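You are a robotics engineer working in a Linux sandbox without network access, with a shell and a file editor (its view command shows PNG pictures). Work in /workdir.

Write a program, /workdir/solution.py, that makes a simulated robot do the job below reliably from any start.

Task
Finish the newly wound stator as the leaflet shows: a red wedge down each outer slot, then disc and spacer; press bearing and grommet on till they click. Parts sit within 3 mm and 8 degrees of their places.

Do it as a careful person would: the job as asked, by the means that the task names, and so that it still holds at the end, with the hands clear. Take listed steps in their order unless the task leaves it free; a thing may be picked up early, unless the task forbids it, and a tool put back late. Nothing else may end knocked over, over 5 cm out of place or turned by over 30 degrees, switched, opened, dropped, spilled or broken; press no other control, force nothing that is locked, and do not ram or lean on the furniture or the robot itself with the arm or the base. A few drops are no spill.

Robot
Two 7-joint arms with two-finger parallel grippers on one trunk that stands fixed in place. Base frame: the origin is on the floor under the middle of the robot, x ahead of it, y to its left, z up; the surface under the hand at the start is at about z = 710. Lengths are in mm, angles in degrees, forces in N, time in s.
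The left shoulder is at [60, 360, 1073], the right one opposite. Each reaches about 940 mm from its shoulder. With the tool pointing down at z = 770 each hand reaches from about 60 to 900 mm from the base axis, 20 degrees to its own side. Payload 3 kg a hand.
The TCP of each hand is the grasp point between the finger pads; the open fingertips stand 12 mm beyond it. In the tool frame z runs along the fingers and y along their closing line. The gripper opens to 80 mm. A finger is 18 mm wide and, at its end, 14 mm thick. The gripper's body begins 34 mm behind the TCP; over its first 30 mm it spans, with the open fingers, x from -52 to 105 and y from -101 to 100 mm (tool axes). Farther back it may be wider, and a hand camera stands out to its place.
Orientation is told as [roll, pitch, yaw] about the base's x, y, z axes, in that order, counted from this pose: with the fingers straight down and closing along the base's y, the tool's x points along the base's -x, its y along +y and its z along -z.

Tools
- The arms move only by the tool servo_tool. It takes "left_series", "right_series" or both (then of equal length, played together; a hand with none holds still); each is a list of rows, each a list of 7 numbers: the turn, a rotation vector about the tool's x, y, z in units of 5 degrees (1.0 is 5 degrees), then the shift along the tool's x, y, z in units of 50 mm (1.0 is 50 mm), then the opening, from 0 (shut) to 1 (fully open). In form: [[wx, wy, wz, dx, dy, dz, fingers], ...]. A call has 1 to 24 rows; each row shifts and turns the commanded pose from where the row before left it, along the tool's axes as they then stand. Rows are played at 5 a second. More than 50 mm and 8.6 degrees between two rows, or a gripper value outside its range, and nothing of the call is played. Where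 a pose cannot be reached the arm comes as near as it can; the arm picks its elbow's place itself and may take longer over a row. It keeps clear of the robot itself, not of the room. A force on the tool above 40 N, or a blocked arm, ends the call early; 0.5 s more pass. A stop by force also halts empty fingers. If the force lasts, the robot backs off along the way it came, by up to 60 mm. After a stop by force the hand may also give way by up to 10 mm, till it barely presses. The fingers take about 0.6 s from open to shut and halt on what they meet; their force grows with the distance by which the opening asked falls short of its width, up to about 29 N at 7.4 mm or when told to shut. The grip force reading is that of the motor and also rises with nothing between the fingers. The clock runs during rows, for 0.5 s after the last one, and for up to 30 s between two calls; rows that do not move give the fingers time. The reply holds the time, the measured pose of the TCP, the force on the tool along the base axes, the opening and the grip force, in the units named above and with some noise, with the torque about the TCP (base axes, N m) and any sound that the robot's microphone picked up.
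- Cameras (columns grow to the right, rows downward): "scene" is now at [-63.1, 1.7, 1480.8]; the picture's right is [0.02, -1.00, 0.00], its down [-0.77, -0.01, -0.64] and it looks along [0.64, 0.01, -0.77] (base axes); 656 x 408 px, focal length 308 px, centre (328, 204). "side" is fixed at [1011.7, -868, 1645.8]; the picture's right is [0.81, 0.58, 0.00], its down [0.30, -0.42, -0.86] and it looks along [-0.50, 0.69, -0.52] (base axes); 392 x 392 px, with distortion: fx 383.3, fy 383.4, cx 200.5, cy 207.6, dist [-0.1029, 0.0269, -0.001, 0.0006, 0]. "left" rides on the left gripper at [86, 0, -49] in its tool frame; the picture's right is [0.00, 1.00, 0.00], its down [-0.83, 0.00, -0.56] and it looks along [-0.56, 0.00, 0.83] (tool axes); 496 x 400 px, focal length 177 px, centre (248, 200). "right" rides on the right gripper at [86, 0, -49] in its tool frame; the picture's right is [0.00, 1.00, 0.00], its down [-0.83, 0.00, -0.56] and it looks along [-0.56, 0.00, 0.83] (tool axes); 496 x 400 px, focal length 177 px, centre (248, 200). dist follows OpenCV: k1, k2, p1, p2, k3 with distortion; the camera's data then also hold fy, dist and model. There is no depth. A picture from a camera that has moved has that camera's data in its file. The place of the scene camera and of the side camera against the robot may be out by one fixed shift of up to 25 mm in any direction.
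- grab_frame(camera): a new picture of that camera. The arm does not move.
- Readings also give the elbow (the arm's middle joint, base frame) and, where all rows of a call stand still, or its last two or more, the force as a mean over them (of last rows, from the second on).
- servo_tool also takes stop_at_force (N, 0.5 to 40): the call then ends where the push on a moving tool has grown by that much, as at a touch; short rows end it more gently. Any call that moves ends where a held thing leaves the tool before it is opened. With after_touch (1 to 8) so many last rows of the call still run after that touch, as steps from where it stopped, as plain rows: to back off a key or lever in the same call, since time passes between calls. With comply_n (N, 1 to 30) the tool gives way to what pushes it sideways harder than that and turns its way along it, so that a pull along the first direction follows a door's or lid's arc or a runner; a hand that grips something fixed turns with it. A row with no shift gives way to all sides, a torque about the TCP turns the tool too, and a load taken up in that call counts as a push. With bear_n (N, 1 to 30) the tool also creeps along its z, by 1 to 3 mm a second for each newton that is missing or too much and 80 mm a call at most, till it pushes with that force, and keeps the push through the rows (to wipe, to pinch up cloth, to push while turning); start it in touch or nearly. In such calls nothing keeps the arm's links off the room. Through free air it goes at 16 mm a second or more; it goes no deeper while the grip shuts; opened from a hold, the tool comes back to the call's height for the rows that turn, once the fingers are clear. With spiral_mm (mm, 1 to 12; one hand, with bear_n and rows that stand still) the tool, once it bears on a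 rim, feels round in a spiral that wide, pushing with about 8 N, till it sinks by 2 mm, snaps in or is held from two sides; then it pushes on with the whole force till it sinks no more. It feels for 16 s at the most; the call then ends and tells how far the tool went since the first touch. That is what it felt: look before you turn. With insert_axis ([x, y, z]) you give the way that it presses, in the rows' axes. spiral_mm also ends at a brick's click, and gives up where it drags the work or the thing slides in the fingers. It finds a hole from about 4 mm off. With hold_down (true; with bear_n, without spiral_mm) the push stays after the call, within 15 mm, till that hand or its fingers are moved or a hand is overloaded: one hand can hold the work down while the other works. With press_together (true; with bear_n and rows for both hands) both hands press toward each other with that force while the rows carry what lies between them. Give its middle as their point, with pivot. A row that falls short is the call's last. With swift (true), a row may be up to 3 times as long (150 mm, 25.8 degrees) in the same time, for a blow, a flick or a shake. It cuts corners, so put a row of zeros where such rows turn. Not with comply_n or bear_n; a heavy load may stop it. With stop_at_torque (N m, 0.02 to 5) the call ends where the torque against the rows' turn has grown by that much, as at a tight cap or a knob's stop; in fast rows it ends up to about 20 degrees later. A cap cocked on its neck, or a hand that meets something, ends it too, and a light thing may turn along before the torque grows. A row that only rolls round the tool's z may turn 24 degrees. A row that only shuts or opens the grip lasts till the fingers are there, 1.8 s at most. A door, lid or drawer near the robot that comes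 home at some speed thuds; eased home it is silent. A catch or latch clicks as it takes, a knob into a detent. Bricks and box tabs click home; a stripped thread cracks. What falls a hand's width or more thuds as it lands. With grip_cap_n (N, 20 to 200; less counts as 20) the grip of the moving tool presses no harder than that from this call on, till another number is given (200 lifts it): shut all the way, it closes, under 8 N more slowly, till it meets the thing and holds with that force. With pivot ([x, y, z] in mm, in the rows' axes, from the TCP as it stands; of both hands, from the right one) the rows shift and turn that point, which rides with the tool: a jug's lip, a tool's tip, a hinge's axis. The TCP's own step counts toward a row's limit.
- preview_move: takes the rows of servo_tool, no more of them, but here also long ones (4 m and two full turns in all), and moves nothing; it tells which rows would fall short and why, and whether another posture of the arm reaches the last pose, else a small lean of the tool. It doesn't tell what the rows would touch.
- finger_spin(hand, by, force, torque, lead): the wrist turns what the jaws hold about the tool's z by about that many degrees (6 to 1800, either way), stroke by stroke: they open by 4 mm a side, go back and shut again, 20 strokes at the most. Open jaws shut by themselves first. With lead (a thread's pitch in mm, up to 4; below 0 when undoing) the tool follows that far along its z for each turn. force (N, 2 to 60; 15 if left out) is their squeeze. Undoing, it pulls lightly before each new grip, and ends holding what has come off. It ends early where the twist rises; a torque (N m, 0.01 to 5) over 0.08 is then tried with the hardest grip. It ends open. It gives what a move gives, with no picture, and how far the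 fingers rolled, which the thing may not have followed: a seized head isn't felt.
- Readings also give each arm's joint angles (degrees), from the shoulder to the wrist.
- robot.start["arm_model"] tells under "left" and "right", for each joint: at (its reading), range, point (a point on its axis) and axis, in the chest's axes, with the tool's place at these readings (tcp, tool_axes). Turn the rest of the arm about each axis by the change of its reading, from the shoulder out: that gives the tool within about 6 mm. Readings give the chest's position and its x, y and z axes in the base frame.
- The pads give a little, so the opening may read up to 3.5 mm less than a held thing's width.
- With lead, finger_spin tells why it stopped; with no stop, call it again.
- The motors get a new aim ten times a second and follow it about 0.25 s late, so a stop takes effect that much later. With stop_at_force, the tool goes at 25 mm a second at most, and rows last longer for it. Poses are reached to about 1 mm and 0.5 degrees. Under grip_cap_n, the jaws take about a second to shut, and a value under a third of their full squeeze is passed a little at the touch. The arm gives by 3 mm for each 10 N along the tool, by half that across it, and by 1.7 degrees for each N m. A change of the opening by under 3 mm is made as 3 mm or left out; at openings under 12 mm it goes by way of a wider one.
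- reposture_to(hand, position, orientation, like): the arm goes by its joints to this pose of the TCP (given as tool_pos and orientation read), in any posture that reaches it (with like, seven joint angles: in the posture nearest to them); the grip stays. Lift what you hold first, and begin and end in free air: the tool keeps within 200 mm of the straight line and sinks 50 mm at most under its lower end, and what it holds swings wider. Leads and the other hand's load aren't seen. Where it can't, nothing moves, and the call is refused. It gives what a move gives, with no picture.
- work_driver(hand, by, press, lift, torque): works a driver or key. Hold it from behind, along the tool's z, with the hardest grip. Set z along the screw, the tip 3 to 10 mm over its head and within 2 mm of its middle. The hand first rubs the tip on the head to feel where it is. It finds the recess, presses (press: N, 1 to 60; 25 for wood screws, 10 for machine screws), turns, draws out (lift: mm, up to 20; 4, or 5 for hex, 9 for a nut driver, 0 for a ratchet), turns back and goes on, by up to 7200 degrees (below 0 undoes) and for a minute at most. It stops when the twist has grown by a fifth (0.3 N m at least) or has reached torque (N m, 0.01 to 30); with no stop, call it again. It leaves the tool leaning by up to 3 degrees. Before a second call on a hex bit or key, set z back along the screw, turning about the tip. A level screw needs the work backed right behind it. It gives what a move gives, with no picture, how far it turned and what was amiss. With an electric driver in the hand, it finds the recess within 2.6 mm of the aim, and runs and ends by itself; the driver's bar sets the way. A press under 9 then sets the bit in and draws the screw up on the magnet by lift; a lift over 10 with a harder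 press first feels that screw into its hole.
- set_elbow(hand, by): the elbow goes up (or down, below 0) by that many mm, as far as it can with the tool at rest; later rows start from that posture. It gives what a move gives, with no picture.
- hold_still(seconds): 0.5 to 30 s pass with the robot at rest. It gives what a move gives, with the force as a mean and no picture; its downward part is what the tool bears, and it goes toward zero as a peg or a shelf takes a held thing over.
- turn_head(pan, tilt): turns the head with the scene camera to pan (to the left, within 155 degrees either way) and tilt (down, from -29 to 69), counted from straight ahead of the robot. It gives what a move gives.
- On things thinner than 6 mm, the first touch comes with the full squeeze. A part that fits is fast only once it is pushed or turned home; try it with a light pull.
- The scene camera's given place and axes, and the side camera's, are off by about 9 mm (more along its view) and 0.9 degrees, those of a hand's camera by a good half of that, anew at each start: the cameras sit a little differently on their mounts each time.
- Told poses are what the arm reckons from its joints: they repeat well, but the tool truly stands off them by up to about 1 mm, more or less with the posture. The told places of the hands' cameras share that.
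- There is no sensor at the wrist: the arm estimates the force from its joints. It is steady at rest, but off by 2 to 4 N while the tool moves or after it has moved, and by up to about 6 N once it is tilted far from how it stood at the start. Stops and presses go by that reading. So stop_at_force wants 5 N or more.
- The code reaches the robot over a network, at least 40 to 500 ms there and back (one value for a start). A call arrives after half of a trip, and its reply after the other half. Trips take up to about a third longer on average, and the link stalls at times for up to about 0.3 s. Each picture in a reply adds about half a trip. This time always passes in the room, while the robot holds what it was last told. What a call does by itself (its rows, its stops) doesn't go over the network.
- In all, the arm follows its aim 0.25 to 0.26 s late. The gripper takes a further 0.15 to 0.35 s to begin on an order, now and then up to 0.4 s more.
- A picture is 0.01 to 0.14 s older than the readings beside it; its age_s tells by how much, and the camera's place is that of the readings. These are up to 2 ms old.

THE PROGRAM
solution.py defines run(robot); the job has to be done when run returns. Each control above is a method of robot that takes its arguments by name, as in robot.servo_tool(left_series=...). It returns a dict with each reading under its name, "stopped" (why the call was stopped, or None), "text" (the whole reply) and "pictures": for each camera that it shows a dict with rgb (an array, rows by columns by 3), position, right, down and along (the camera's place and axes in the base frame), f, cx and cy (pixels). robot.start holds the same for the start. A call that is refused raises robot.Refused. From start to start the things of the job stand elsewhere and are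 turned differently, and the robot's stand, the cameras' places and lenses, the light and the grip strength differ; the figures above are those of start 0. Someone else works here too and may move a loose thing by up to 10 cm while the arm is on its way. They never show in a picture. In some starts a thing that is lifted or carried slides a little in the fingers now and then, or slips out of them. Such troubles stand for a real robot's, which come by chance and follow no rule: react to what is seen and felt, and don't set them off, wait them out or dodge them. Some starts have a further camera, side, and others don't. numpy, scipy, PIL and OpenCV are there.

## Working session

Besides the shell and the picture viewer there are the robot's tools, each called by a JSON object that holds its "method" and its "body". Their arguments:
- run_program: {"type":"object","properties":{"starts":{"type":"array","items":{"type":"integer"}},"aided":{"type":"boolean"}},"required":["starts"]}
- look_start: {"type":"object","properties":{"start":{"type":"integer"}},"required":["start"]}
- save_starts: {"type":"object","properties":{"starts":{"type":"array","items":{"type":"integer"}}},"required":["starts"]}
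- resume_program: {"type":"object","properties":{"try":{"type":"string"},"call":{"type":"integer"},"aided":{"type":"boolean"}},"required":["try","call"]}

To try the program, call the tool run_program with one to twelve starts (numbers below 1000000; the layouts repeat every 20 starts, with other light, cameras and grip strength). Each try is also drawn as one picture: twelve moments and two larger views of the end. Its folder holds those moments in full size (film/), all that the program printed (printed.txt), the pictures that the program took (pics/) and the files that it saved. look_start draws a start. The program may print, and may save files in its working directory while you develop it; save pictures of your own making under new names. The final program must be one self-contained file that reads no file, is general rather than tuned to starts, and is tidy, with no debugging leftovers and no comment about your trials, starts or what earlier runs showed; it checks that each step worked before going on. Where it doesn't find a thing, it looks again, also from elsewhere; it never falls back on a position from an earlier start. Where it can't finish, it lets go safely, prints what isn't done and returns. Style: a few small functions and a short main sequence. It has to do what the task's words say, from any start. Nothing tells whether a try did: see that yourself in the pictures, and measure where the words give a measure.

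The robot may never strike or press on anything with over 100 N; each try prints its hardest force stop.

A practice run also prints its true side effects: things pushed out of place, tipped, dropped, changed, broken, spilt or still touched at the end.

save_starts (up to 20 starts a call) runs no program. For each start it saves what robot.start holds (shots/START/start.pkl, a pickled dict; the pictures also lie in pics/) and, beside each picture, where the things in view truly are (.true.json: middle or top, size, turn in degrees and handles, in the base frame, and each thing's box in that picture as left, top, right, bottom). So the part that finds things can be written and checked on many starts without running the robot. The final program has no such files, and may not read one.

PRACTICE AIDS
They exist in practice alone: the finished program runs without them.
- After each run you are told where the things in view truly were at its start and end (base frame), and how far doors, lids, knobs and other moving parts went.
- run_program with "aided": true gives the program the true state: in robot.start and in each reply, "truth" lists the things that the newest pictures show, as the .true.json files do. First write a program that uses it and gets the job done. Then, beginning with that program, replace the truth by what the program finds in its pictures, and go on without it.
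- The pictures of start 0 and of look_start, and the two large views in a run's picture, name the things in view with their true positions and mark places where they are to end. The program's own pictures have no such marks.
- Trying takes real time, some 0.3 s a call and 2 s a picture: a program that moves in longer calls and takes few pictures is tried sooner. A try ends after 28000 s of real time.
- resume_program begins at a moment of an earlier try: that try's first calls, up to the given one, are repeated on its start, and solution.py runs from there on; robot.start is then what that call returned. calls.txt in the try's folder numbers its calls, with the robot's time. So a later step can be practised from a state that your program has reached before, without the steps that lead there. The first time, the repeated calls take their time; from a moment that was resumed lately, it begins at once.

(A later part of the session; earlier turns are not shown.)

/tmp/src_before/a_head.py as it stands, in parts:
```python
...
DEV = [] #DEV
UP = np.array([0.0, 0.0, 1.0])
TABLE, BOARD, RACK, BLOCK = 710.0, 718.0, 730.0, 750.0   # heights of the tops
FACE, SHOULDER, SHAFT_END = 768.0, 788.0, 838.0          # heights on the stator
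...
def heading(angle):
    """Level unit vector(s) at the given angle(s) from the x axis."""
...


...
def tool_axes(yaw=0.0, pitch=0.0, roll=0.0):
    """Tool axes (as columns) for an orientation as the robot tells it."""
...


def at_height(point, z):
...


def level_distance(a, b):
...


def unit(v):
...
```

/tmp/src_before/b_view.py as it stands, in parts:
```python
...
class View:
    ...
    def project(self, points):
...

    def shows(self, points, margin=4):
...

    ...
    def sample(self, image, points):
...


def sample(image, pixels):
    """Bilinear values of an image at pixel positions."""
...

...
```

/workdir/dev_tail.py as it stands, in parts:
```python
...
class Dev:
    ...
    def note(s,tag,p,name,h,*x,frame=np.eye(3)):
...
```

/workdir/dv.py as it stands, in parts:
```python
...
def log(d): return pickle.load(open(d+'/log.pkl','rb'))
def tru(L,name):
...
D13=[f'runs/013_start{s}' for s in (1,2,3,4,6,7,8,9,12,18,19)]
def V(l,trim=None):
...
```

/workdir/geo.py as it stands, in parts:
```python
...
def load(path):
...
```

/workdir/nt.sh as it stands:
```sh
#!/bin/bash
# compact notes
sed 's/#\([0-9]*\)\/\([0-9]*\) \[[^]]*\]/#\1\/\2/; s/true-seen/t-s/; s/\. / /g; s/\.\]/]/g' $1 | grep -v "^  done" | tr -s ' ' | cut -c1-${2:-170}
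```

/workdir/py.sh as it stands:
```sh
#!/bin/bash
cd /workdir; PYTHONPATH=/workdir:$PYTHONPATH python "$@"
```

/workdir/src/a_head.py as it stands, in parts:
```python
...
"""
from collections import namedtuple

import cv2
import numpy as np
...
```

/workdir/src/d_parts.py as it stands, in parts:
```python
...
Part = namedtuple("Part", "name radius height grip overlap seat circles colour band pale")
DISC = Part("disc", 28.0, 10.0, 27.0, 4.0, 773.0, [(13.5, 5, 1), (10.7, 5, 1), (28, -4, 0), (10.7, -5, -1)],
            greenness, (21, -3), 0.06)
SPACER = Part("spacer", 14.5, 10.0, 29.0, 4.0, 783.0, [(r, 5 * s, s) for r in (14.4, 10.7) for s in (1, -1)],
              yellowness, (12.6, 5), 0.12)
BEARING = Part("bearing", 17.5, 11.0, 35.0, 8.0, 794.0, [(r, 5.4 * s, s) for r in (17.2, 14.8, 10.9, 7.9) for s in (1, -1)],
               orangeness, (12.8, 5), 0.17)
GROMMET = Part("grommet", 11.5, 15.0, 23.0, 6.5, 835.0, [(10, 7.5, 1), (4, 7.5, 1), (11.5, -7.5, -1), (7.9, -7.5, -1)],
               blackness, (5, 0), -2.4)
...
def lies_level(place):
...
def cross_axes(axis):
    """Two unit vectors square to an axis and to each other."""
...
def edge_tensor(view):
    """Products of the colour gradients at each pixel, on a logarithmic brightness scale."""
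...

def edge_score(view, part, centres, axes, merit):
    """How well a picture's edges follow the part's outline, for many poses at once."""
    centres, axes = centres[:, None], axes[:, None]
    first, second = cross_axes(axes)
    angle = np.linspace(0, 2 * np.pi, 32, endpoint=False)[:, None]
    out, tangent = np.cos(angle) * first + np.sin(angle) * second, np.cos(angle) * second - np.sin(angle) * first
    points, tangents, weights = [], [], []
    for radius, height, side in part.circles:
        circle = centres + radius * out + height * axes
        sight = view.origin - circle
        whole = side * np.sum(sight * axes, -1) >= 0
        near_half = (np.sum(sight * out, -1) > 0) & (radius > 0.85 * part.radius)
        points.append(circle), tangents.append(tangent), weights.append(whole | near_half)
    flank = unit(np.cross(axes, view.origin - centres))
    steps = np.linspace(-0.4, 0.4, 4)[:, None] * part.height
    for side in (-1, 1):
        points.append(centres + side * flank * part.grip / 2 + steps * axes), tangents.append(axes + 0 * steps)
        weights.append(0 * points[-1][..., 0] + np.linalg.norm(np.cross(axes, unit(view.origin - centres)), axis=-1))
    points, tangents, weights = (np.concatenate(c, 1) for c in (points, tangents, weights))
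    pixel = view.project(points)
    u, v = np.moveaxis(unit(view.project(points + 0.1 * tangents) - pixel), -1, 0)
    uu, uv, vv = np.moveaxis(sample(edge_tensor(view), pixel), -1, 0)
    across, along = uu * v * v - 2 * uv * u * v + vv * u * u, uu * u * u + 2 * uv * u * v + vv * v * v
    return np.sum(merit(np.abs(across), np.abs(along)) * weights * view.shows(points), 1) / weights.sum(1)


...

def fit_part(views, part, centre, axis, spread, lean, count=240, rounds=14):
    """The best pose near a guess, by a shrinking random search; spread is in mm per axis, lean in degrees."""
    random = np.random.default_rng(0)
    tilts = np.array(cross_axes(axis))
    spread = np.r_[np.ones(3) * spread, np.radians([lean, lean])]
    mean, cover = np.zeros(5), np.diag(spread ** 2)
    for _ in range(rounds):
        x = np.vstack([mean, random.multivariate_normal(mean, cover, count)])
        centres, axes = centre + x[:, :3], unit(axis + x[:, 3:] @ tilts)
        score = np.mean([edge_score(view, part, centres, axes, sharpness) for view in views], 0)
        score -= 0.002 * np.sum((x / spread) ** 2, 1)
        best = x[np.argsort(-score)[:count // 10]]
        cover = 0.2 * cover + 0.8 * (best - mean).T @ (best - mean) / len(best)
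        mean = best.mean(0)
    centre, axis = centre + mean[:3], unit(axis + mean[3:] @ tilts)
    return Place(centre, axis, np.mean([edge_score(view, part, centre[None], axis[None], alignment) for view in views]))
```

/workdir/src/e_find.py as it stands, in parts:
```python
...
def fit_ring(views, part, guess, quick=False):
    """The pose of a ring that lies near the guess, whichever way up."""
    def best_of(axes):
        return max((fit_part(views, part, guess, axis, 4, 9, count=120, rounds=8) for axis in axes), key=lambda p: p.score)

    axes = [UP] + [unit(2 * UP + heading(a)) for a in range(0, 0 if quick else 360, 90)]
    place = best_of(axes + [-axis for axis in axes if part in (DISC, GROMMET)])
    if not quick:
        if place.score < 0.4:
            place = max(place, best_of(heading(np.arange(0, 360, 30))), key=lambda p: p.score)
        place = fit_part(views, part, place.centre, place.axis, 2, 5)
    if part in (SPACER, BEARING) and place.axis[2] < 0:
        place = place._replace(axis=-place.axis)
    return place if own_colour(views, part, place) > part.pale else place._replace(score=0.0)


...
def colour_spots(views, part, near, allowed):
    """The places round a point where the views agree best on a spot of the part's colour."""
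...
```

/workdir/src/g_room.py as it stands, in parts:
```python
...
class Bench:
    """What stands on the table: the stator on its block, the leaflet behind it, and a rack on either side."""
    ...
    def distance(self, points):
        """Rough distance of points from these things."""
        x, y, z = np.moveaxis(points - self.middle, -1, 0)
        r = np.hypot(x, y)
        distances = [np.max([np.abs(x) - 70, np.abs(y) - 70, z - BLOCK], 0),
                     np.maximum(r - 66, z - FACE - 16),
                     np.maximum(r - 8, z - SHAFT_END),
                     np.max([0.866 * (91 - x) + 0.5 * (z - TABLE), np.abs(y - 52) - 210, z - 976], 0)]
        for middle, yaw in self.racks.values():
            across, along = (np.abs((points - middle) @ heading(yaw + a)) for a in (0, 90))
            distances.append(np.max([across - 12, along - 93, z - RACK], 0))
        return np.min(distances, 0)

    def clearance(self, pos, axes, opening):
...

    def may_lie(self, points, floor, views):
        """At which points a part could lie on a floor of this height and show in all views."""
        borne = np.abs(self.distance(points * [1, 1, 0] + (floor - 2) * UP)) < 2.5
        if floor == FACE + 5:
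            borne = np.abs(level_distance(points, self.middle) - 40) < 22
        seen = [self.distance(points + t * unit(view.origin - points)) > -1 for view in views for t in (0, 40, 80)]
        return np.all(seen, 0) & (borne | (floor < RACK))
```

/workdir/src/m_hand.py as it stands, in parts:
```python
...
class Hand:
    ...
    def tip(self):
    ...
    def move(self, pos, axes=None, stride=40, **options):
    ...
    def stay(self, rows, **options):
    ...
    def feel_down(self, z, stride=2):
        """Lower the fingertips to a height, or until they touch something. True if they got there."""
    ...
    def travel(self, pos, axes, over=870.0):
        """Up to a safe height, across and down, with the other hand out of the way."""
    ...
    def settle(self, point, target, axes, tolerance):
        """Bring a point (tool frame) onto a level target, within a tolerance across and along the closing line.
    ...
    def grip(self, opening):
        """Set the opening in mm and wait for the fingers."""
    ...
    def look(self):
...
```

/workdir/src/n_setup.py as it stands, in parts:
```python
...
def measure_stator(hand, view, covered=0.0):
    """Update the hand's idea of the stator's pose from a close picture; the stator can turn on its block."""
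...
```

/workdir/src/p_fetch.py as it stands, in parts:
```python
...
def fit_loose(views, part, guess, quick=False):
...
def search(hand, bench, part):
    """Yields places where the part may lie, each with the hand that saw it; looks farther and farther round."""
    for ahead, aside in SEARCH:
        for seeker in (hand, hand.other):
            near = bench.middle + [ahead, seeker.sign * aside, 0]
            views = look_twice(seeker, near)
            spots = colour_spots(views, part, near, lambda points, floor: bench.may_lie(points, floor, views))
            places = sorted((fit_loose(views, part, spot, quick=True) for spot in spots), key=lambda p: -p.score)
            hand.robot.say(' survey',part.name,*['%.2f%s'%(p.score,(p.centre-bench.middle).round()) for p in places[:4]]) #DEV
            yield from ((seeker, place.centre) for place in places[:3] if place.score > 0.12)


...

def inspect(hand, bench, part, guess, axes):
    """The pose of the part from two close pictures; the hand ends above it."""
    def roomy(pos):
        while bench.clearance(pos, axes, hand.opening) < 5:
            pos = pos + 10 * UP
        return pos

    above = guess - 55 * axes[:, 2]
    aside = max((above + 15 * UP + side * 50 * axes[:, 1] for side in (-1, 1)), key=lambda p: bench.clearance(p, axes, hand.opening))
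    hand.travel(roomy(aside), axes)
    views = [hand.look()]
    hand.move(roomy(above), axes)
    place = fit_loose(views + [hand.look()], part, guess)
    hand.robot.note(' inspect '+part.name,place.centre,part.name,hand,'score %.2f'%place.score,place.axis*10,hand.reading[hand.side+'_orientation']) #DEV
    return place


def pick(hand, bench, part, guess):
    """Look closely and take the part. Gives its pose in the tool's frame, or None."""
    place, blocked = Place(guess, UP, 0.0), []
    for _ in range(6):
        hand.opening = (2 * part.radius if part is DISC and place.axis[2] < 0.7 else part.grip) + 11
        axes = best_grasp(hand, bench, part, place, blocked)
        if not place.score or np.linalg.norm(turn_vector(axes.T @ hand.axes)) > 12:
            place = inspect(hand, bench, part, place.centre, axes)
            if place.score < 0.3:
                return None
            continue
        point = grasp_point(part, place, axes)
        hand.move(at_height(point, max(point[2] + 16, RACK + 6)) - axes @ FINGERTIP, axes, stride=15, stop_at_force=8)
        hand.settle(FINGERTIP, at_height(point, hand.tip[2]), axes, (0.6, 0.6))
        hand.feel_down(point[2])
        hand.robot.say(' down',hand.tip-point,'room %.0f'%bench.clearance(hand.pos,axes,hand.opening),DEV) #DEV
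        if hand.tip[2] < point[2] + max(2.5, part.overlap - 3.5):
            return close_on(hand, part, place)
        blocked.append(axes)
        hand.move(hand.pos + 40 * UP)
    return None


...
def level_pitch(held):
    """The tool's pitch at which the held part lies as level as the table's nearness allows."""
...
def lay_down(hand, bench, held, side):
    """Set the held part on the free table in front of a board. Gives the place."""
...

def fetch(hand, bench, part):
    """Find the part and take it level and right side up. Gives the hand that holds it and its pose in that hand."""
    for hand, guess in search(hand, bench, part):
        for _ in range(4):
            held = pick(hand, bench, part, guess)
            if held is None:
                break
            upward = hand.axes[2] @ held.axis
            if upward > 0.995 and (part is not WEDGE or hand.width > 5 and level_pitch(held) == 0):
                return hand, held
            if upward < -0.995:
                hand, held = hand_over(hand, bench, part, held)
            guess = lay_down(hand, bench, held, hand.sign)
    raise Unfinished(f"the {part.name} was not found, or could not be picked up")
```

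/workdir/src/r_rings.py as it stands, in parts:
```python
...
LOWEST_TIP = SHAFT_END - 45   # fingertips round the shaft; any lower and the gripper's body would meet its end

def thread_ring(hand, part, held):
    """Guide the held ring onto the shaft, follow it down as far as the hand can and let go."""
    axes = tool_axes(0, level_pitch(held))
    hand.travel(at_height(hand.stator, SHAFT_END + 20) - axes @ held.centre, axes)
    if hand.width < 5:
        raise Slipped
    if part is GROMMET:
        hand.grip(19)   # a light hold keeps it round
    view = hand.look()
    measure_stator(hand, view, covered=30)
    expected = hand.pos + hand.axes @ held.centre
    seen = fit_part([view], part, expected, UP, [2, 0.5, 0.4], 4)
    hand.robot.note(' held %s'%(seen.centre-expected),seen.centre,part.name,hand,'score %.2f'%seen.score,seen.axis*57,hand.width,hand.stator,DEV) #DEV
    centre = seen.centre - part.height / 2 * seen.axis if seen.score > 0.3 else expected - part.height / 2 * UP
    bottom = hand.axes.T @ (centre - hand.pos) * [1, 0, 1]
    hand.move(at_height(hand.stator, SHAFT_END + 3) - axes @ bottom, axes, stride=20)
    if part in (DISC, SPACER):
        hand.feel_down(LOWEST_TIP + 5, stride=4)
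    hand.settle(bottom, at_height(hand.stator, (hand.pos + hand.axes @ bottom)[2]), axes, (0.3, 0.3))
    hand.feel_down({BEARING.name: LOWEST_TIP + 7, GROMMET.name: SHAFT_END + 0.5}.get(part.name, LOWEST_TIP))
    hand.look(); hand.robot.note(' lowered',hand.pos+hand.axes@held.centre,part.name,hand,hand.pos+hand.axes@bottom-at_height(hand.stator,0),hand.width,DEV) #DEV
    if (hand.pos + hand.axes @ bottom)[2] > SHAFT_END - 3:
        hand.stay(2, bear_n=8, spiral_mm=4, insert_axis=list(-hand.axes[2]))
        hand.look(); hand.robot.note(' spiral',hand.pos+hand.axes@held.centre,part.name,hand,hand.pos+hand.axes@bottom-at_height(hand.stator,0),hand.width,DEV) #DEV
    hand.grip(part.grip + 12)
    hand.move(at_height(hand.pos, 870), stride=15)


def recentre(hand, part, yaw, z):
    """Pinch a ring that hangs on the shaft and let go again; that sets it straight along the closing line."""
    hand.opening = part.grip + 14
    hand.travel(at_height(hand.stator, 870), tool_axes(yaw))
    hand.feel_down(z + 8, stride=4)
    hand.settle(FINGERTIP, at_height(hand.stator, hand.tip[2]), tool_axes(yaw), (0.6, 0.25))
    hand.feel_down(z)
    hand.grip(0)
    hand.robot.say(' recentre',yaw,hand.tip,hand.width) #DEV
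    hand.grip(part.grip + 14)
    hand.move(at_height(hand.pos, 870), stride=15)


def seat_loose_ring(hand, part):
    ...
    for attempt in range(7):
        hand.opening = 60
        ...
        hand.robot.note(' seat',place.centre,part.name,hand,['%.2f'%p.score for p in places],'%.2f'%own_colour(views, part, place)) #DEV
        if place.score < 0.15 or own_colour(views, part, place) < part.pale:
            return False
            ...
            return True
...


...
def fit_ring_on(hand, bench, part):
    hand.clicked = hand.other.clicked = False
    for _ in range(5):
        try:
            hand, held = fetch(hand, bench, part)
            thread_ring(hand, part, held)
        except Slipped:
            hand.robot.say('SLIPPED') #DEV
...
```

```bash
cd /workdir; for s in 1 6 4; do echo "=== $s"; ./nt.sh runs/019_start$s/notes.txt 200 | awk '!/survey/ || n++<7' | cut -c1-190; done
```

```text
=== 1
right [ 89 -0.9 -48.5 -26.6 -26.2 86.5] [514.9 99.8 767.8 0 0 -0.1]
left [ 83.6 4.5 -49.2 -27.2 -27.3 86.9] [516.1 99.9 767.6 0 0 0 ]
 survey disc 0.77[ 32 246 730] 0.00[-10 97 721] 0.00[ 89 82 737] 0.00[ 74 246 726]
 inspect disc #52/22 t-s [-1.1 -0.5 0.7] tilt 0 score 0.81 [ 0.2 -0.1 10 ] [0.0, 0.0, 0.0]
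 down [ 0.1 -0.8 -0.5] room 44 settle 2
 grip 25.8 [ 0.1 0 12.6]
 held [ 0.4 -0 -0.2] #60/23 t-s [-1.2 -0.4 1.2] tilt 0 score 0.36 [-0.3 0.1 57 ] 25.8 [516.1 100.6 767.5 0 0 0.1] face 87
 lowered #67/24 t-s [-1.1 0.3 0.5] tilt 0 [ 0.4 0.2 787.3] 25.8 settle 3
 seat #73/26 t-s [-1.6 -0.2 0.9] tilt 0 ['0.40', '0.07', '-0.13'] 0.19
 survey spacer 0.70[ 27 126 720] 0.27[120 58 753] 0.04[ 65 285 716] 0.00[124 43 753]
 inspect spacer #81/30 t-s [-0.6 -0.2 1.3] tilt 0 score 0.76 [-0.1 0.1 10 ] [0.5, 15.0, 30.4]
 down [ 0.2 -0.2 -0.1] room 6 settle 0
 grip 27.2 [-0.2 0 12.9]
 held [ 0.8 0.3 -0 ] #87/31 t-s [-1.9 -0.1 1.3] tilt 0 score 0.51 [-0.8 -2.1 57 ] 27.2 [515.7 100.1 767.6 0 0 0 ] face 101
 lowered #97/32 t-s [-1 0.4 1.1] tilt 1 [ 0.2 -0.5 786.9] 27.5 settle 6
 seat #103/34 t-s [-1 -0.3 0.9] tilt 0 ['0.50', '0.48', '0.00'] 0.27
 survey bearing 0.30[ -4 -312 716] 0.03[ -64 -203 734] 0.02[ -61 -166 729] 0.00[ -68 -268 738]
 inspect bearing #113/38 t-s [-0.3 -0.7 1.5] tilt 19 score 0.61 [-0.1 -3.4 9.4] [-0.1, -0.3, 0.0]
 inspect bearing #117/40 t-s [-0.1 -0 0.8] tilt 19 score 0.85 [ 0.2 -3.2 9.5] [-0.3, -0.2, 90.2]
 down [-0.5 -0 0.3] room 12 settle 0
 grip 34.0 [ 0 -0 9.9]
 laid [370.8 -50.3 713.7]
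 inspect bearing #129/42 t-s [-0.2 0.4 -0 ] tilt 0 score 0.81 [-0.1 -0.1 10 ] [0.0, 0.0, 0.0]
 down [0.6 1 0.9] room 38 settle 1
 grip 34.0 [ 0.6 -0 10.3]
 held [-0.1 0.3 -0.3] #136/43 t-s [-0 -0.3 1.4] tilt 0 score 0.64 [ 2.7 -1.5 56.9] 34.0 [514.9 99.8 767.7 0 0 -0 ] face 86
 lowered #142/44 t-s [-0.3 0.5 0.3] tilt 0 [ -0 -0.3 795.9] 34.0 settle 3
 press touch [-0.1 0.3 1.3]
 bear 14 [-0.1 0.6 1.1] [-4.3, -5.6, 13.4]
#148 ['heard: snap']
 bear 22 [-0.1 0.5 0 ] [-6.3, -8.1, 22.1]
 survey grommet 0.75[ 71 -137 729] 0.57[ 48 -57 759] 0.46[-39 -56 758] 0.44[-45 -79 736]
 inspect grommet #157/48 t-s [ 6.1 -50.6 -2.1] tilt 22 score 0.70 [7.3 0.3 6.9] [-0.2, -0.1, -10.1]
 down [ 0.2 0.9 -0.5] room 1 settle 0 settle 0
 grip 0.0 [ 0.3 -0 8.8]
 inspect grommet #166/50 t-s [ 30 -137.9 -31.6] tilt 22 score 0.40 [ 6.4 -5.6 5.3] [0.0, -0.1, -40.1]
 down [ 0.1 0.1 18 ] room -6 settle 0
 down [-0.2 -0.1 18 ] room -6 settle 2
 down [ 0.2 0.7 17.9] room -6 settle 0
 inspect grommet #181/52 t-s [ 31.7 -134.4 -20.7] tilt 22 score 0.46 [-6.2 5.4 -5.7] [-0.1, 0.0, -75.0]
 down [-0.1 0.6 34.2] room -9 settle 1
 inspect grommet #189/54 t-s [ 119.7 -136.4 -33.7] tilt 22 score 0.61 [4.2 5.9 6.9] [-0.2, -0.1, 55.0]
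 down [-0.2 -0.1 21 ] room -7 settle 0
 down [ 0.1 0.7 20.8] room -7 settle 0
 down [-0 0.3 20.9] room -7 settle 2
 inspect grommet #204/56 t-s [ 123.5 -137.1 -35.7] tilt 22 score 0.70 [4.6 5.7 6.8] [-0.2, -0.2, 19.7]
 down [ 0.2 0.6 19 ] room -11 settle 0
 survey grommet 0.61[ 84 101 714] 0.58[ 82 64 717] 0.56[ 51 55 757] 0.56[ 85 158 714]
 inspect grommet #217/60 t-s [ -3.5 -290.9 7.3] tilt 22 score 0.61 [ 7.5 -0 6.7] [0.1, -0.1, -0.1]
 down [-1 -0.5 14.2] room -3 settle 0
 down [ 0.2 -0.1 7.3] room -8 settle 0
 down [-0.4 -0.4 7.1] room -7 settle 0
 down [-0.6 -0.3 7.5] room -7 settle 0
 down [ 0.4 -0.3 7.2] room -8 settle 0
 inspect grommet #236/62 t-s [ -11.8 -255.3 1 ] tilt 22 score 0.51 [ 7 -0.1 7.2] [0.1, 0.1, -9.9]
 down [ 0.2 -0.5 0.9] room -18 settle 1
 grip 0.0 [ 0.2 0 10.1]
 inspect grommet #246/64 t-s [ 30.1 -251.6 -41.3] tilt 22 score 0.49 [-5.1 -6.5 -5.7] [0.3, 0.2, 50.0]
 down [-0.1 -0.6 11.3] room -6 settle 0
 down [ 0.4 -0.6 11.5] room -7 settle 0
 inspect grommet #256/66 t-s [ 25.3 -245.5 -42.7] tilt 22 score 0.44 [-7.2 0.5 -7 ] [0.1, 0.0, 20.4]
 inspect grommet #260/68 t-s [ 22.2 -240.5 -42.1] tilt 22 score 0.40 [-7.3 0.6 -6.8] [-0.3, 0.0, 0.1]
 down [-0.6 -0.5 12.9] room -10 settle 2
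 survey grommet 0.66[ 81 -190 722] 0.41[ 41 -72 731] 0.10[ -58 -148 738] 0.09[ 93 -143 716]
 inspect grommet #275/72 t-s [-1.4 -0.1 1 ] tilt 22 score 0.66 [ 3.4 -0.1 9.4] [0.0, -0.2, 0.0]
 down [ 0.2 0.2 -0.8] room 5 settle 0
 grip 13.9 [ 0.1 -0 8.7]
 laid [372.5 -50.2 715.3]
 inspect grommet #287/74 t-s [ 0.2 0.5 -0.8] tilt 0 score 0.81 [-0.3 -0.1 10 ] [-0.2, -0.3, 0.3]
 down [-0.3 -0 -0.2] room 44 settle 0
 grip 13.6 [-0.6 -0 13 ]
 held [ 0.3 -0.3 -0.7] #294/75 t-s [-1.1 1.1 0.5] tilt 2 score 0.66 [-1 2.5 56.9] 22.1 [515.2 99.5 767.7 0 0 0 ] face 86
 lowered #297/76 t-s [-0.4 0.3 0.2] tilt 1 [ 0.6 0.2 829.6] 22.1 settle 0
 press touch [ 0.5 -0.1 0.8]
 bear 14 [0.6 0.3 0.5] [-1.8, -3.7, 13.9]
#303 ['heard: snap']
 bear 22 [ 0.7 0.1 -0.5] [-4.0, -6.2, 22.3]
=== 6
right [ 82 -4.2 -47.7 -26.9 -26.7 87.2] [565.1 -49.8 768.9 0 0 -0.1]
left [ 86.8 0.2 -43.5 -27.1 -26.8 87.3] [565.3 -50.1 768.1 0 0 -0 ]
 survey disc 0.74[ 32 245 731] 0.00[-15 103 731] 0.00[ 60 242 730] 0.00[100 77 734]
 inspect disc #52/22 t-s [-0.4 -0.1 -0.3] tilt 0 score 0.76 [ 0.1 -0.1 10 ] [0.1, 0.1, 0.1]
 down [ 0.6 -0.2 -0.2] room 44 settle 0
 grip 25.5 [ 0.7 0 13 ]
 held [-0.4 0.3 -0.1] #58/23 t-s [-0.7 -0.3 -0 ] tilt 1 score 0.39 [ 0.1 -0.9 57 ] 25.5 [565.7 -50.1 767.8 0 0 -0 ] face 85
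 lowered #63/24 t-s [-0.6 -0.2 -0.2] tilt 0 [ -0.5 0.3 787.1] 25.5 settle 1
 seat #69/26 t-s [-0.4 -0 -0.6] tilt 0 ['0.40', '0.08', '-0.03'] 0.15
 survey spacer 0.74[ -2 146 722] 0.00[115 61 753] 0.00[-66 114 716] 0.00[-70 286 716]
 inspect spacer #77/30 t-s [ 0.2 0.7 -1.2] tilt 0 score 0.91 [-0.1 -0 10 ] [0.0, 0.0, 40.0]
 down [-0.2 0.3 0.5] room 7 settle 0
 grip 27.5 [ 0 -0 13.5]
 held [ 0.5 0.2 -0.6] #83/31 t-s [ 0.6 0.5 -0.2] tilt 1 score 0.52 [ 0.1 -3.2 56.9] 27.5 [565.6 -50.2 767.8 0 0 -0.2] face 87
 lowered #90/32 t-s [ 0.9 0.1 -0.4] tilt 2 [ 0 0.1 785.8] 27.5 settle 3
 seat #96/34 t-s [-0.8 -0.3 -0.8] tilt 0 ['0.48', '0.47', '0.03'] 0.22
 survey bearing 0.80[ 4 -167 724] 0.33[-20 -59 773] 0.01[ -2 -57 777] 0.01[-54 -69 752]
 inspect bearing #106/38 t-s [-1.1 -0.2 1.2] tilt 0 score 0.63 [-0.2 -0.2 10 ] [-0.1, 0.2, -24.8]
 down [-0.8 0.3 -0.2] room 6 settle 1
 grip 33.7 [-0.6 -0 9.6]
 held [2 0.3 0.3] #113/39 t-s [-2.8 -0.2 1 ] tilt 0 score 0.65 [-0.7 -1 57 ] 33.7 [564.8 -49.7 768.7 0 0 -0.1] face 86
 lowered #117/40 t-s [-1.1 -0.4 1.4] tilt 1 [ -0.5 0.2 836.4] 33.7 settle 1
 spiral #119/41 t-s [-1.7 -0.2 3.3] tilt 29 [ 1.2 -0.1 831.5] 33.7 
 press touch [ 0.9 0.2 53.8]
 recentre 90 [564.8 -49.3 846.5] 0.0
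#131 ['heard: thud, thud, thud']
 press touch [ 0.5 -0.4 -5.2]
 survey bearing 0.00[ -52 -203 734] 0.00[ 31 -390 719] 0.00[ 44 -25 784] 0.00[ 42 -70 759]
 survey bearing 0.19[ 38 28 785] 0.00[-56 280 735] 0.00[-49 134 729] 0.00[-49 274 736]
 inspect bearing #149/47 t-s [-304.1 -268.3 -780.8] tilt 180 score 0.00 [8.5 3.6 3.8] [0.2, 0.0, -10.1]
 survey bearing 0.03[ -55 -197 730] 0.00[ -50 -232 734] 0.00[ 86 -459 728] 0.00[ 189 -386 719]
 survey bearing 0.00[ 43 79 734] 0.00[-49 276 737] 0.00[-50 173 735] 0.00[-50 142 730]
 inspect bearing #171/55 t-s [-208.3 -214.9 -766.2] tilt 180 score 0.00 [7.6 1.9 6.3] [-0.1, 0.1, 0.0]
 inspect bearing #187/61 t-s [-274.8 -265.8 -777.6] tilt 180 score 0.23 [7 7 1.2] [0.0, 0.0, 0.0]
 inspect bearing #197/65 t-s [-290.2 -264.3 -784.4] tilt 180 score 0.00 [6.4 2.5 7.2] [0.0, -0.1, 0.3]
 inspect bearing #201/67 t-s [-268.3 -194 -769.9] tilt 180 score 0.00 [ 2.4 -9.4 2.3] [-0.3, -0.1, -0.2]
 inspect bearing #241/81 t-s [-204.4 -213.1 -765.8] tilt 180 score 0.54 [7.5 3.1 5.8] [0.0, -0.2, 20.0]
 down [0.7 0 5.3] room -10 settle 1 settle 1 settle 0 settle 1
 down [ 0.4 -1 5.1] room -10 settle 0
 down [-0.3 0 4.9] room -9 settle 0
 inspect bearing #255/83 t-s [-208.1 -217.5 -758.7] tilt 180 score 0.50 [7.6 3.2 5.6] [0.2, 0.1, 54.9]
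 down [ 0 -0.8 12.4] room -10 settle 1
Traceback (most recent call last):
 File "solution.py", line 1153, in run
 fit_ring_on(hand, bench, part)
 ~~~~~~~~~~~^^^^^^^^^^^^^^^^^^^
 File "solution.py", line 1126, in fit_ring_on
 hand, held = fetch(hand, bench, part)
 ~~~~~^^^^^^^^^^^^^^^^^^^
 File "solution.py", line 888, in fetch
 raise Unfinished(f"the {part.name} was not found, or could not be picked up")
<run_path>.Unfinished: the bearing was not found, or could not be picked up

=== 4
right [ 81.1 1.4 -43 -26.8 -27 87.6] [514.6 -0.6 768 0 0 -0.2]
left [ 81.9 5.1 -41.1 -26.8 -26.5 87 ] [514.6 -0.8 768.8 0 0 0.2]
 survey disc 0.78[ 32 245 730] 0.00[ 30 91 713] 0.00[-14 106 723] 0.00[-51 113 727]
 inspect disc #52/22 t-s [-0.6 0.5 -0.2] tilt 0 score 0.79 [-0 -0 10] [0.1, 0.0, 0.0]
 down [ 0.7 -0.1 -0 ] room 43 settle 1
 grip 25.7 [ 0.7 0 12.5]
 held [ 0.2 0 -0 ] #59/23 t-s [-0.6 0.6 -0.1] tilt 0 score 0.45 [-0.1 0.3 57 ] 25.7 [514.4 -0.3 768.7 0 0 0.3] face 86
 lowered #69/24 t-s [0.1 0.4 0.2] tilt 1 [ 0.7 -0.1 787.8] 25.7 settle 6
 seat #75/26 t-s [ 0.9 1 -1.9] tilt 0 ['0.38', '0.13', '0.02'] 0.17
 survey spacer 0.73[-14 104 721] 0.00[114 61 755] 0.00[-65 114 714] 0.00[-70 287 716]
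 inspect spacer #83/30 t-s [ 0.1 0.7 -0.4] tilt 0 score 0.71 [-0.4 -0.3 10 ] [0.1, 0.3, -44.7]
 down [ 0.4 0.3 -0.8] room -5 settle 0
 grip 27.2 [ 0.1 -0 12.3]
 held [ 0.7 0.2 -0.3] #89/31 t-s [-0.6 0.2 -0.5] tilt 0 score 0.59 [-1.1 -2.1 57 ] 27.2 [515 -0.8 768.7 0 0 0.4] face 84
 lowered #97/32 t-s [ 0.8 1 -1.2] tilt 0 [ -0.1 -0.2 786.9] 27.2 settle 4
 seat #103/34 t-s [ 0.6 0.8 -1 ] tilt 0 ['0.46', '0.45', '-0.02'] 0.25
 survey bearing 0.77[ 8 -198 725] 0.00[ -61 -292 733] 0.00[ -55 -289 737] 0.00[ -63 -137 736]
 inspect bearing #113/38 t-s [ 0.5 0.8 -1.2] tilt 0 score 0.71 [-0.1 0.2 10 ] [0.0, 0.0, -0.1]
 down [ 0.1 0.7 -0 ] room 27 settle 0
 grip 33.8 [ 0.2 -0 9.7]
 held [-0.5 -0.1 -0.3] #119/39 t-s [ 0.8 0.6 -0.1] tilt 0 score 0.57 [ 1.5 -1.1 57 ] 33.8 [514.6 -1.1 768.1 0 0 -0.2] face 85
 lowered #129/40 t-s [ 0.7 -0.3 -0.6] tilt 3 [ 0 0.3 837.8] 34.0 settle 7
 spiral #131/41 t-s [ 0.3 0.2 -0.9] tilt 1 [ -0.5 -0.1 790.1] 34.0 
 press touch [-0.1 -0.2 1.3]
 bear 14 [0.1 0.1 1 ] [-4.1, -2.8, 14.1]
#137 ['heard: snap']
 bear 22 [-0.1 0.1 -0.2] [-6.3, -5.2, 21.8]
 survey grommet 0.74[ 32 -120 726] 0.64[ 70 -78 732] 0.49[ 50 -55 759] 0.44[-25 -57 755]
 inspect grommet #146/45 t-s [-0.3 -0.1 -0.3] tilt 0 score 0.76 [-0.4 -0.2 10 ] [0.0, 14.9, -25.1]
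 down [0.9 0.2 0.3] room 7 settle 0 settle 0
 grip 13.9 [ 0.3 -0 13.4]
 held [-0.8 -0.1 -0.1] #153/46 t-s [ 55.5 -81.6 -135.3] tilt 143 score -0.16 [-3.6 4.3 56.7] 18.9 [514 -0.7 768.4 0 0 0.4] face 101
 lowered #157/47 t-s [ 55.7 -81.7 -116.1] tilt 148 [ 0.3 -0.6 830.6] 18.9 settle 1
 press touch [ 0.3 -0.7 -4.3]
 survey grommet 0.48[-23 -58 755] 0.43[ 56 -81 721] 0.40[113 -85 759] 0.13[-57 -80 738]
 inspect grommet #173/51 t-s [ 72.3 -21.1 -30.2] tilt 149 score 0.63 [-1.7 -7.3 -6.6] [-0.4, 0.2, 70.1]
 down [-0.2 0.5 23.4] room -10 settle 3 settle 1
 down [ 0 -0.3 23.2] room -9 settle 0
 down [ 0.4 -0.2 23.2] room -9 settle 0
 down [ 0.8 0.3 23.2] room -10 settle 0
 inspect grommet #190/53 t-s [ 78.7 -23 -31.7] tilt 152 score 0.65 [2.9 6.8 6.7] [-0.5, 0.0, 39.8]
 inspect grommet #194/55 t-s [ 1.3 -0.8 -1.6] tilt 152 score 0.49 [-0.8 5 -8.6] [0.0, 15.1, -30.2]
 inspect grommet #198/57 t-s [0.8 0.7 2.3] tilt 152 score 0.40 [-2.2 9.1 -3.6] [0.0, 0.0, -49.9]
 inspect grommet #202/59 t-s [ 3.5 -1.6 -1.5] tilt 152 score 0.35 [-5.4 7.2 -4.2] [-0.2, 0.0, -75.0]
 inspect grommet #206/61 t-s [-0.1 1.6 2.2] tilt 152 score 0.37 [-1.8 9.2 -3.5] [-0.4, 0.1, -50.0]
 inspect grommet #210/63 t-s [ 0.8 -1.9 -0.4] tilt 152 score 0.70 [-0.8 5.4 -8.4] [0.4, -0.2, 99.9]
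 down [ 0.6 -0.1 1.1] room -30 settle 2
 grip 14.0 [-0.1 0 10.7]
 laid [ 370.2 -149.8 719 ]
 inspect grommet #224/65 score 0.80 [ -0.4 -0 -10 ] [0.1, 0.1, -0.1]
 down [-0.4 -0 0.2] room 43 settle 0
 grip 14.0 [-0.5 0 13.4]
 handover #236/66 t-s [ 0.4 2.6 -0.5] tilt 90 [ 0.3 0.4 -0.2] 19.6 13.7 [-0.9, 0.1, 1.6]
 laid [367.6 149.7 716.4]
 inspect grommet #248/68 t-s [-0.3 -0.1 -1 ] tilt 0 score 0.88 [-0.4 0.1 10 ] [0.0, -0.1, 0.2]
 down [ 0.2 -0.3 -0 ] room 44 settle 0 settle 0
 grip 14.0 [ 0.3 0 13.2]
 held [ 0.6 -0.1 -0.6] #255/69 t-s [-0.6 -0 -0 ] tilt 0 score 0.78 [-1.7 0.2 57 ] 22.1 [514.2 -0.9 768.7 0 0 0.9] face 86
 lowered #261/70 t-s [-0.1 0.7 -1.2] tilt 4 [ 0.8 0.2 829.1] 22.1 settle 3
 press touch [0.4 0.4 1.4]
 bear 14 [ 0.4 -0.2 1.4] [-1.6, 0.8, 14.3]
 bear 22 [ 0.5 -0.2 1.2] [-5.4, 1.8, 21.6]
#268 ['heard: snap']
 bear 30 [ 0.2 -0.6 0.2] [-6.8, 3.2, 28.5]
```

```bash
cd /workdir; python - <<'E'
s=open('src/d_parts.py').read()
a=s.index('def edge_score'); b=s.index('def fit_part')
s=s[:a]+'''def outline_edges(view, part, centres, axes):
    """For many poses at once, along the part's outline: the picture's gradient energy across it and along it,
    each point's weight, and the way the outline runs in the picture."""
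    centres, axes = centres[:, None], axes[:, None]
    first, second = cross_axes(axes)
    angle = np.linspace(0, 2 * np.pi, 32, endpoint=False)[:, None]
    out, tangent = np.cos(angle) * first + np.sin(angle) * second, np.cos(angle) * second - np.sin(angle) * first
    points, tangents, weights = [], [], []
    for radius, height, side in part.circles:
        circle = centres + radius * out + height * axes
        sight = view.origin - circle
        whole = side * np.sum(sight * axes, -1) >= 0
        near_half = (np.sum(sight * out, -1) > 0) & (radius > 0.85 * part.radius)
        points.append(circle), tangents.append(tangent), weights.append(whole | near_half)
    flank = unit(np.cross(axes, view.origin - centres))
    steps = np.linspace(-0.4, 0.4, 4)[:, None] * part.height
    for side in (-1, 1):
        points.append(centres + side * flank * part.grip / 2 + steps * axes), tangents.append(axes + 0 * steps)
        weights.append(0 * points[-1][..., 0] + np.linalg.norm(np.cross(axes, unit(view.origin - centres)), axis=-1))
    points, tangents, weights = (np.concatenate(c, 1) for c in (points, tangents, weights))
    pixel = view.project(points)
    u, v = np.moveaxis(unit(view.project(points + 0.1 * tangents) - pixel), -1, 0)
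    uu, uv, vv = np.moveaxis(sample(edge_tensor(view), pixel), -1, 0) * view.shows(points)
    across, along = uu * v * v - 2 * uv * u * v + vv * u * u, uu * u * u + 2 * uv * u * v + vv * v * v
    return np.abs(across), np.abs(along), weights, np.arctan2(v, u)


def sharpness(view, part, centres, axes):
    """Peaks where the outline lies on the picture's edges."""
    across, along, weights, _ = outline_edges(view, part, centres, axes)
    return np.average((across + 1e-5) ** 0.25 - (along + 1e-5) ** 0.25, 1, weights)


def likeness(view, part, centre, axis):
    """Near 1 where edges, however faint, follow the outline in every direction that it takes."""
    across, along, weights, direction = outline_edges(view, part, centre[None], axis[None])
    follows = (across - 3 * along) / (across + 3 * along + 3e-4)
    shares = [weights * np.cos(direction - a) ** 8 for a in np.radians([0, 30, 60, 90, 120, 150])]
    return np.mean(np.sort([np.sum(share * follows) / (share.sum() + 1) for share in shares])[:4])


'''+s[b:]
s=s.replace('edge_score(view, part, centres, axes, sharpness)','sharpness(view, part, centres, axes)')
s=s.replace('edge_score(view, part, centre[None], axis[None], alignment)','likeness(view, part, centre, axis)')
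open('src/d_parts.py','w').write(s)
E
cat > /tmp/t8.py <<'E'
from dv import *
import re
for d in ('runs/019_start1','runs/019_start4','runs/019_start6'):
    L=log(d); o=[]
    for line in open(d+'/notes.txt'):
        m=re.match(r' inspect (\w+) #\d+/(\d+) \[([^\]]*)\](.*)',line)
        if not m: continue
        part={p.name:p for p in (DISC,SPACER,BEARING,GROMMET)}[m[1]]; i=int(m[2]); c=np.array(m[3].split(),float)
        e=re.search(r'true-seen \[([^\]]*)\]',m[4]); e=np.array(e[1].split(),float) if e else np.zeros(3)
        vs=[V(L[i-1]),V(L[i])]; f=fit_ring(vs,part,c)
        az=abs(f.axis[2]); bottom=f.centre[2]-part.height/2*az-part.radius*np.sqrt(1-az*az)
        o.append('%s%s %.2f b%d t%d'%('T' if np.linalg.norm(e)<10 else 'F',m[1][0],f.score,bottom,np.degrees(np.arccos(f.axis[2]))))
    print(d,' | '.join(o))
E
./py.sh /tmp/t8.py; sed -i 's/^        o.append.*/        o.append("%.2f"%f.score)/; s/    print(d\[-3:\].*/    print(*o,end=" | ")/' /tmp/t7.py; ./py.sh /tmp/t7.py
```

```text
runs/019_start1 Td 0.74 b724 t0 | Ts 0.69 b716 t0 | Tb 0.55 b708 t20 | Tb 0.82 b709 t18 | Tb 0.76 b709 t0 | Fg -0.10 b706 t126 | Fg -0.06 b735 t132 | Fg 0.04 b731 t142 | Fg -0.04 b741 t45 | Fg 0.02 b743 t46 | Fg -0.15 b697 t93 | Fg -0.01 b699 t90 | Fg -0.01 b741 t59 | Fg 0.07 b746 t102 | Fg -0.08 b748 t97 | Tg 0.54 b709 t19 | Tg 0.72 b709 t1
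runs/019_start4 Td 0.72 b726 t0 | Ts 0.64 b717 t2 | Tb 0.67 b718 t1 | Tg 0.69 b717 t2 | Fg 0.02 b734 t130 | Fg -0.04 b735 t131 | Tg 0.43 b710 t149 | Tg 0.03 b706 t147 | Tg 0.04 b710 t144 | Tg -0.01 b709 t27 | Tg 0.60 b708 t147 | Tg 0.72 b708 t177 | Tg 0.79 b710 t2
runs/019_start6 Td 0.69 b725 t0 | Ts 0.84 b719 t0 | Tb 0.59 b715 t1 | Fb 0.00 b769 t68 | Fb 0.10 b745 t57 | Fb -0.01 b765 t80 | Fb 0.00 b769 t47 | Fb -0.06 b764 t86 | Fb -0.11 b752 t56 | Fb -0.17 b746 t56
0.74 0.74 0.47 0.40 | 0.65 0.71 0.75 0.78 | 0.64 0.63 0.84 0.73 | 0.70 0.77 0.73 0.65 | 0.70 0.68 0.71 0.66 | 0.72 0.78 0.65 0.69 | 0.59 0.74 0.55 0.69 | 0.61 0.52 0.56 0.75 | 0.70 0.73 0.71 0.67 | 0.71 0.75 0.71 0.66 | 0.72 0.75 0.20 0.70 | 
```

```bash
cd /workdir; cat > /tmp/t3.py <<'E'
from dv import *
C=pickle.load(open('cal13.pkl','rb'))
def test(vs,part,st,c,sign,rack):
    B=Bench(st[:3]); B.racks[sign]=(B.middle+[-52,200*sign,0],0)
    sp=colour_spots(vs,part,B.middle+[0,210*sign,0],lambda p,f:B.may_lie(p,f,vs))
    R=[]
    for i,p in enumerate(sp):
        f=fit_ring(vs,part,p,True); R.append((f.score,i,np.linalg.norm(f.centre-c),f.centre-B.middle))
    R.sort(key=lambda r:-r[0])
    t=[r for r in R if r[2]<15][:1]; f=[r for r in R if r[2]>=15][:1]
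    return '%s '%part.name[:3]+''.join('T#%d %.2f e%.0f'%(r[1],r[0],r[2]) for r in t)+''.join(' F %.2f'%r[0]+(str(r[3].round()) if r[0]>.12 else '') for r in f)+' |'
for d in D13:
    L=log(d); o=[]; t0=time.time()
    for part,h,idx in ((DISC,'left',(21,22)),(SPACER,'left',(21,22)),(BEARING,'right',(7,8)),(GROMMET,'right',(7,8))):
        m,st=C[d][h]; vs=[V(L[i],m) for i in idx]
        T=[t for t in tru(L,part.name) if 'board' not in t['name']][0]; c=np.array(T['centre'],float)
        o.append(test(vs,part,st,c,1 if h=='left' else -1,0))
    print(d[-3:],*o,'%.1f'%(time.time()-t0))
L=log('runs/019_start1'); print(test([V(L[45]),V(L[46])],GROMMET,L[45]['stator'],np.array([597,-90,721]),-1,0))
E
./py.sh /tmp/t3.py
```

```text
rt1 dis T#0 0.67 e2 F 0.00 | spa T#1 0.65 e2 F 0.48[ 37. 246. 722.] | bea T#0 0.26 e5 F 0.00 | gro T#0 0.28 e1 F 0.43[114. -84. 756.] | 9.7
rt2 dis T#0 0.62 e2 F 0.00 | spa T#1 0.68 e3 F 0.51[ 34. 246. 725.] | bea T#0 0.68 e2 F 0.00 | gro T#0 0.72 e2 F 0.05 | 9.4
rt3 dis T#0 0.71 e1 F 0.00 | spa T#1 0.55 e2 F 0.48[ 29. 251. 722.] | bea T#0 0.86 e3 F 0.00 | gro T#0 0.74 e2 F 0.02 | 9.9
rt4 dis T#0 0.70 e2 F 0.00 | spa T#1 0.68 e3 F 0.59[ 34. 245. 728.] | bea T#0 0.75 e1 F 0.00 | gro T#0 0.64 e1 F 0.68[   8. -198.  720.] | 9.6
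rt6 dis T#0 0.68 e2 F 0.00 | spa T#1 0.66 e3 F 0.56[ 32. 245. 731.] | bea T#0 0.75 e1 F 0.00 | gro T#0 0.62 e2 F 0.62[   4. -167.  720.] | 9.5
rt7 dis T#0 0.65 e2 F 0.00 | spa T#1 0.68 e1 F 0.42[ 37. 245. 721.] | bea T#0 0.41 e2 F 0.00 | gro T#0 0.55 e1 F 0.03 | 10.0
rt8 dis T#0 0.62 e2 F 0.00 | spa T#1 0.60 e1 F 0.34[ 38. 245. 721.] | bea T#0 0.59 e1 F 0.00 | gro T#9 0.30 e1 F 0.55[  -2. -197.  727.] | 9.8
rt9 dis T#0 0.64 e0 F 0.00 | spa T#1 0.56 e2 F 0.55[ 32. 244. 732.] | bea T#0 0.51 e1 F 0.00 | gro T#0 0.72 e1 F 0.01 | 9.9
t12 dis T#0 0.73 e2 F 0.00 | spa T#1 0.63 e4 F 0.34[ 38. 244. 720.] | bea T#0 0.76 e2 F 0.00 | gro T#0 0.77 e0 F 0.67[   4. -177.  717.] | 10.4
t18 dis T#0 0.68 e2 F 0.00 | spa T#1 0.56 e3 F 0.38[ 38. 246. 719.] | bea T#0 0.50 e0 F 0.00 | gro T#0 0.79 e1 F 0.43[114. -83. 756.] | 10.4
t19 dis T#0 0.67 e2 F 0.00 | spa T#1 0.65 e1 F 0.43[ 28. 240. 721.] | bea T#0 0.15 e4 F 0.00 | gro T#6 0.60 e2 F 0.04 | 9.8
gro T#0 0.27 e1 F 0.05 |
```

```bash
cd /workdir; python - <<'E'
s=open('src/g_room.py').read()
a=s.index('    def may_lie')
s=s[:a]+'''    def may_lie(self, points, floor, views):
        """At which points a part could lie on a floor of this height and show in all views."""
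        seen = np.all([self.distance(points + t * unit(view.origin - points)) > -1 for view in views for t in (0, 40, 80)], 0)
        if floor < RACK:
            return seen
        return seen & (self.distance(points * [1, 1, 0] + (floor - 2) * UP) < 0) & (points[..., 0] < self.middle[0] + 70)
'''
s=s.replace("np.maximum(r - 66, z - FACE - 16),","np.maximum(r - 66, z - FACE - np.where(r > 58, 16, 5)),")
open('src/g_room.py','w').write(s)
s=open('src/d_parts.py').read()
s=s.replace('BEARING = Part("bearing", 17.5, 11.0, 35.0, 8.0,','BEARING = Part("bearing", 17.5, 11.0, 35.0, 10.0,')
open('src/d_parts.py','w').write(s)
s=open('src/e_find.py').read()
s=s.replace("if place.score < 0.4:","if place.score < 0.3:")
open('src/e_find.py','w').write(s)
s=open('src/p_fetch.py').read()
s=s.replace("place.score > 0.12)","place.score > 0.08)").replace("if place.score < 0.3:","if place.score < 0.17:")
a=s.index('def inspect'); b=s.index("    hand.robot.note(' inspect")
s=s[:a]+'''def inspect(hand, bench, part, guess, axes):
    """The pose of the part from three close pictures; the hand ends above it."""
    above, ahead, views = guess - 55 * axes[:, 2], -unit(axes[:, 0] * [1, 1, 0]), []
    aside = max((side * 55 * axes[:, 1] for side in (-1, 1)), key=lambda d: bench.clearance(above + d, axes, hand.opening))
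    for pos in (above + 75 * ahead + 15 * UP, above + aside, above):
        while bench.clearance(pos, axes, hand.opening) < 5:
            pos = pos + 10 * UP
        hand.travel(pos, axes)
        views.append(hand.look())
    place = fit_loose(views, part, guess)
'''+s[b:]
s=s.replace('''def fetch(hand, bench, part):
    """Find the part and take it level and right side up. Gives the hand that holds it and its pose in that hand."""
    for hand, guess in search(hand, bench, part):''','''def fetch(hand, bench, part, guesses=()):
    """Find the part and take it level and right side up. Gives the hand that holds it and its pose in that hand."""
    for hand, guess in chain(guesses, search(hand, bench, part)):''')
open('src/p_fetch.py','w').write(s)
s=open('src/a_head.py').read()
s=s.replace("from collections import namedtuple\n","from collections import namedtuple\nfrom itertools import chain\n")
open('src/a_head.py','w').write(s)
s=open('src/r_rings.py').read()
a=s.index('def thread_ring'); b=s.index('def recentre')
s=s[:a]+'''def sits_true(hand, view, part, held):
    """Whether the ring still sits in the fingers as it was taken."""
    expected = hand.pos + hand.axes @ held.centre
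    seen = fit_part([view], part, expected, UP, [2, 0.5, 1], 8)
    hand.robot.note(' held %s'%(seen.centre-expected),expected,part.name,hand,'score %.2f'%seen.score,seen.axis*57,hand.width,hand.stator,DEV) #DEV
    return seen.score < 0.2 or (lies_level(seen) and level_distance(seen.centre, expected) < 3.5)


def thread_ring(hand, part, held):
    """Guide the held ring onto the shaft, follow it down as far as the hand can and let go. False if it is still held."""
    axes = tool_axes(0, level_pitch(held))
    bottom = held.centre - part.height / 2 * held.axis
    lowest = {BEARING.name: LOWEST_TIP + 9, GROMMET.name: SHAFT_END - 1}.get(part.name, LOWEST_TIP)
    for _ in range(2):
        hand.travel(at_height(hand.stator, SHAFT_END + 15) - axes @ bottom, axes)
        if hand.width < 5:
            raise Slipped
        view = hand.look()
        measure_stator(hand, view, covered=30)
        if not sits_true(hand, view, part, held):
            return False
        hand.move(at_height(hand.stator, SHAFT_END + 3) - axes @ bottom, axes, stride=20)
        if part in (DISC, SPACER):
            hand.feel_down(lowest + 5, stride=4)
        hand.settle(bottom, at_height(hand.stator, (hand.pos + hand.axes @ bottom)[2])+ERR(part), axes, (0.3, 0.3))
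        hand.feel_down(lowest)
        hand.look(); hand.robot.note(' lowered',hand.pos+hand.axes@held.centre,part.name,hand,hand.pos+hand.axes@bottom-at_height(hand.stator,0),hand.width,DEV) #DEV
        if (hand.pos + hand.axes @ bottom)[2] > SHAFT_END - 3:
            hand.stay(2, bear_n=7, spiral_mm=4, insert_axis=[float(c) for c in -hand.axes[2]])
            if hand.tip[2] > lowest + 2:
                hand.feel_down(lowest)
            hand.look(); hand.robot.note(' spiral',hand.pos+hand.axes@held.centre,part.name,hand,hand.pos+hand.axes@bottom-at_height(hand.stator,0),hand.width,DEV) #DEV
        if hand.tip[2] < lowest + (3 if part is GROMMET else 20):
            hand.grip(part.grip + 12)
            hand.move(at_height(hand.pos, 870), stride=15)
            return True
        hand.move(at_height(hand.pos, 870), stride=5)
    return False


'''+s[b:]
s=s.replace('''    for _ in range(5):
        try:
            hand, held = fetch(hand, bench, part)
            thread_ring(hand, part, held)
        except Slipped:''','''    guesses = []
    for _ in range(7):
        try:
            hand, held = fetch(hand, bench, part, guesses)
            if not thread_ring(hand, part, held):
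                guesses = [(hand, lay_down(hand, bench, held, hand.sign))]
                continue
        except Slipped:''')
s=s.replace("if place.score < 0.15 or own","if place.score < 0.05 or own")
open('src/r_rings.py','w').write(s)
E
cat > exp/nowedge.py <<'E'
WEDGES=False
_r=np.random.default_rng()
def ERR(part):
    e=(1.5 if part in (DISC,SPACER) else 1.8)*heading(_r.uniform(0,360)); DEV.append(('err',e[:2])); return e
E
printf 'WEDGES=True\ndef ERR(p): return 0\n' > exp/all.py; ./build.sh dev exp/nowedge.py
```

```text
(no output)
```

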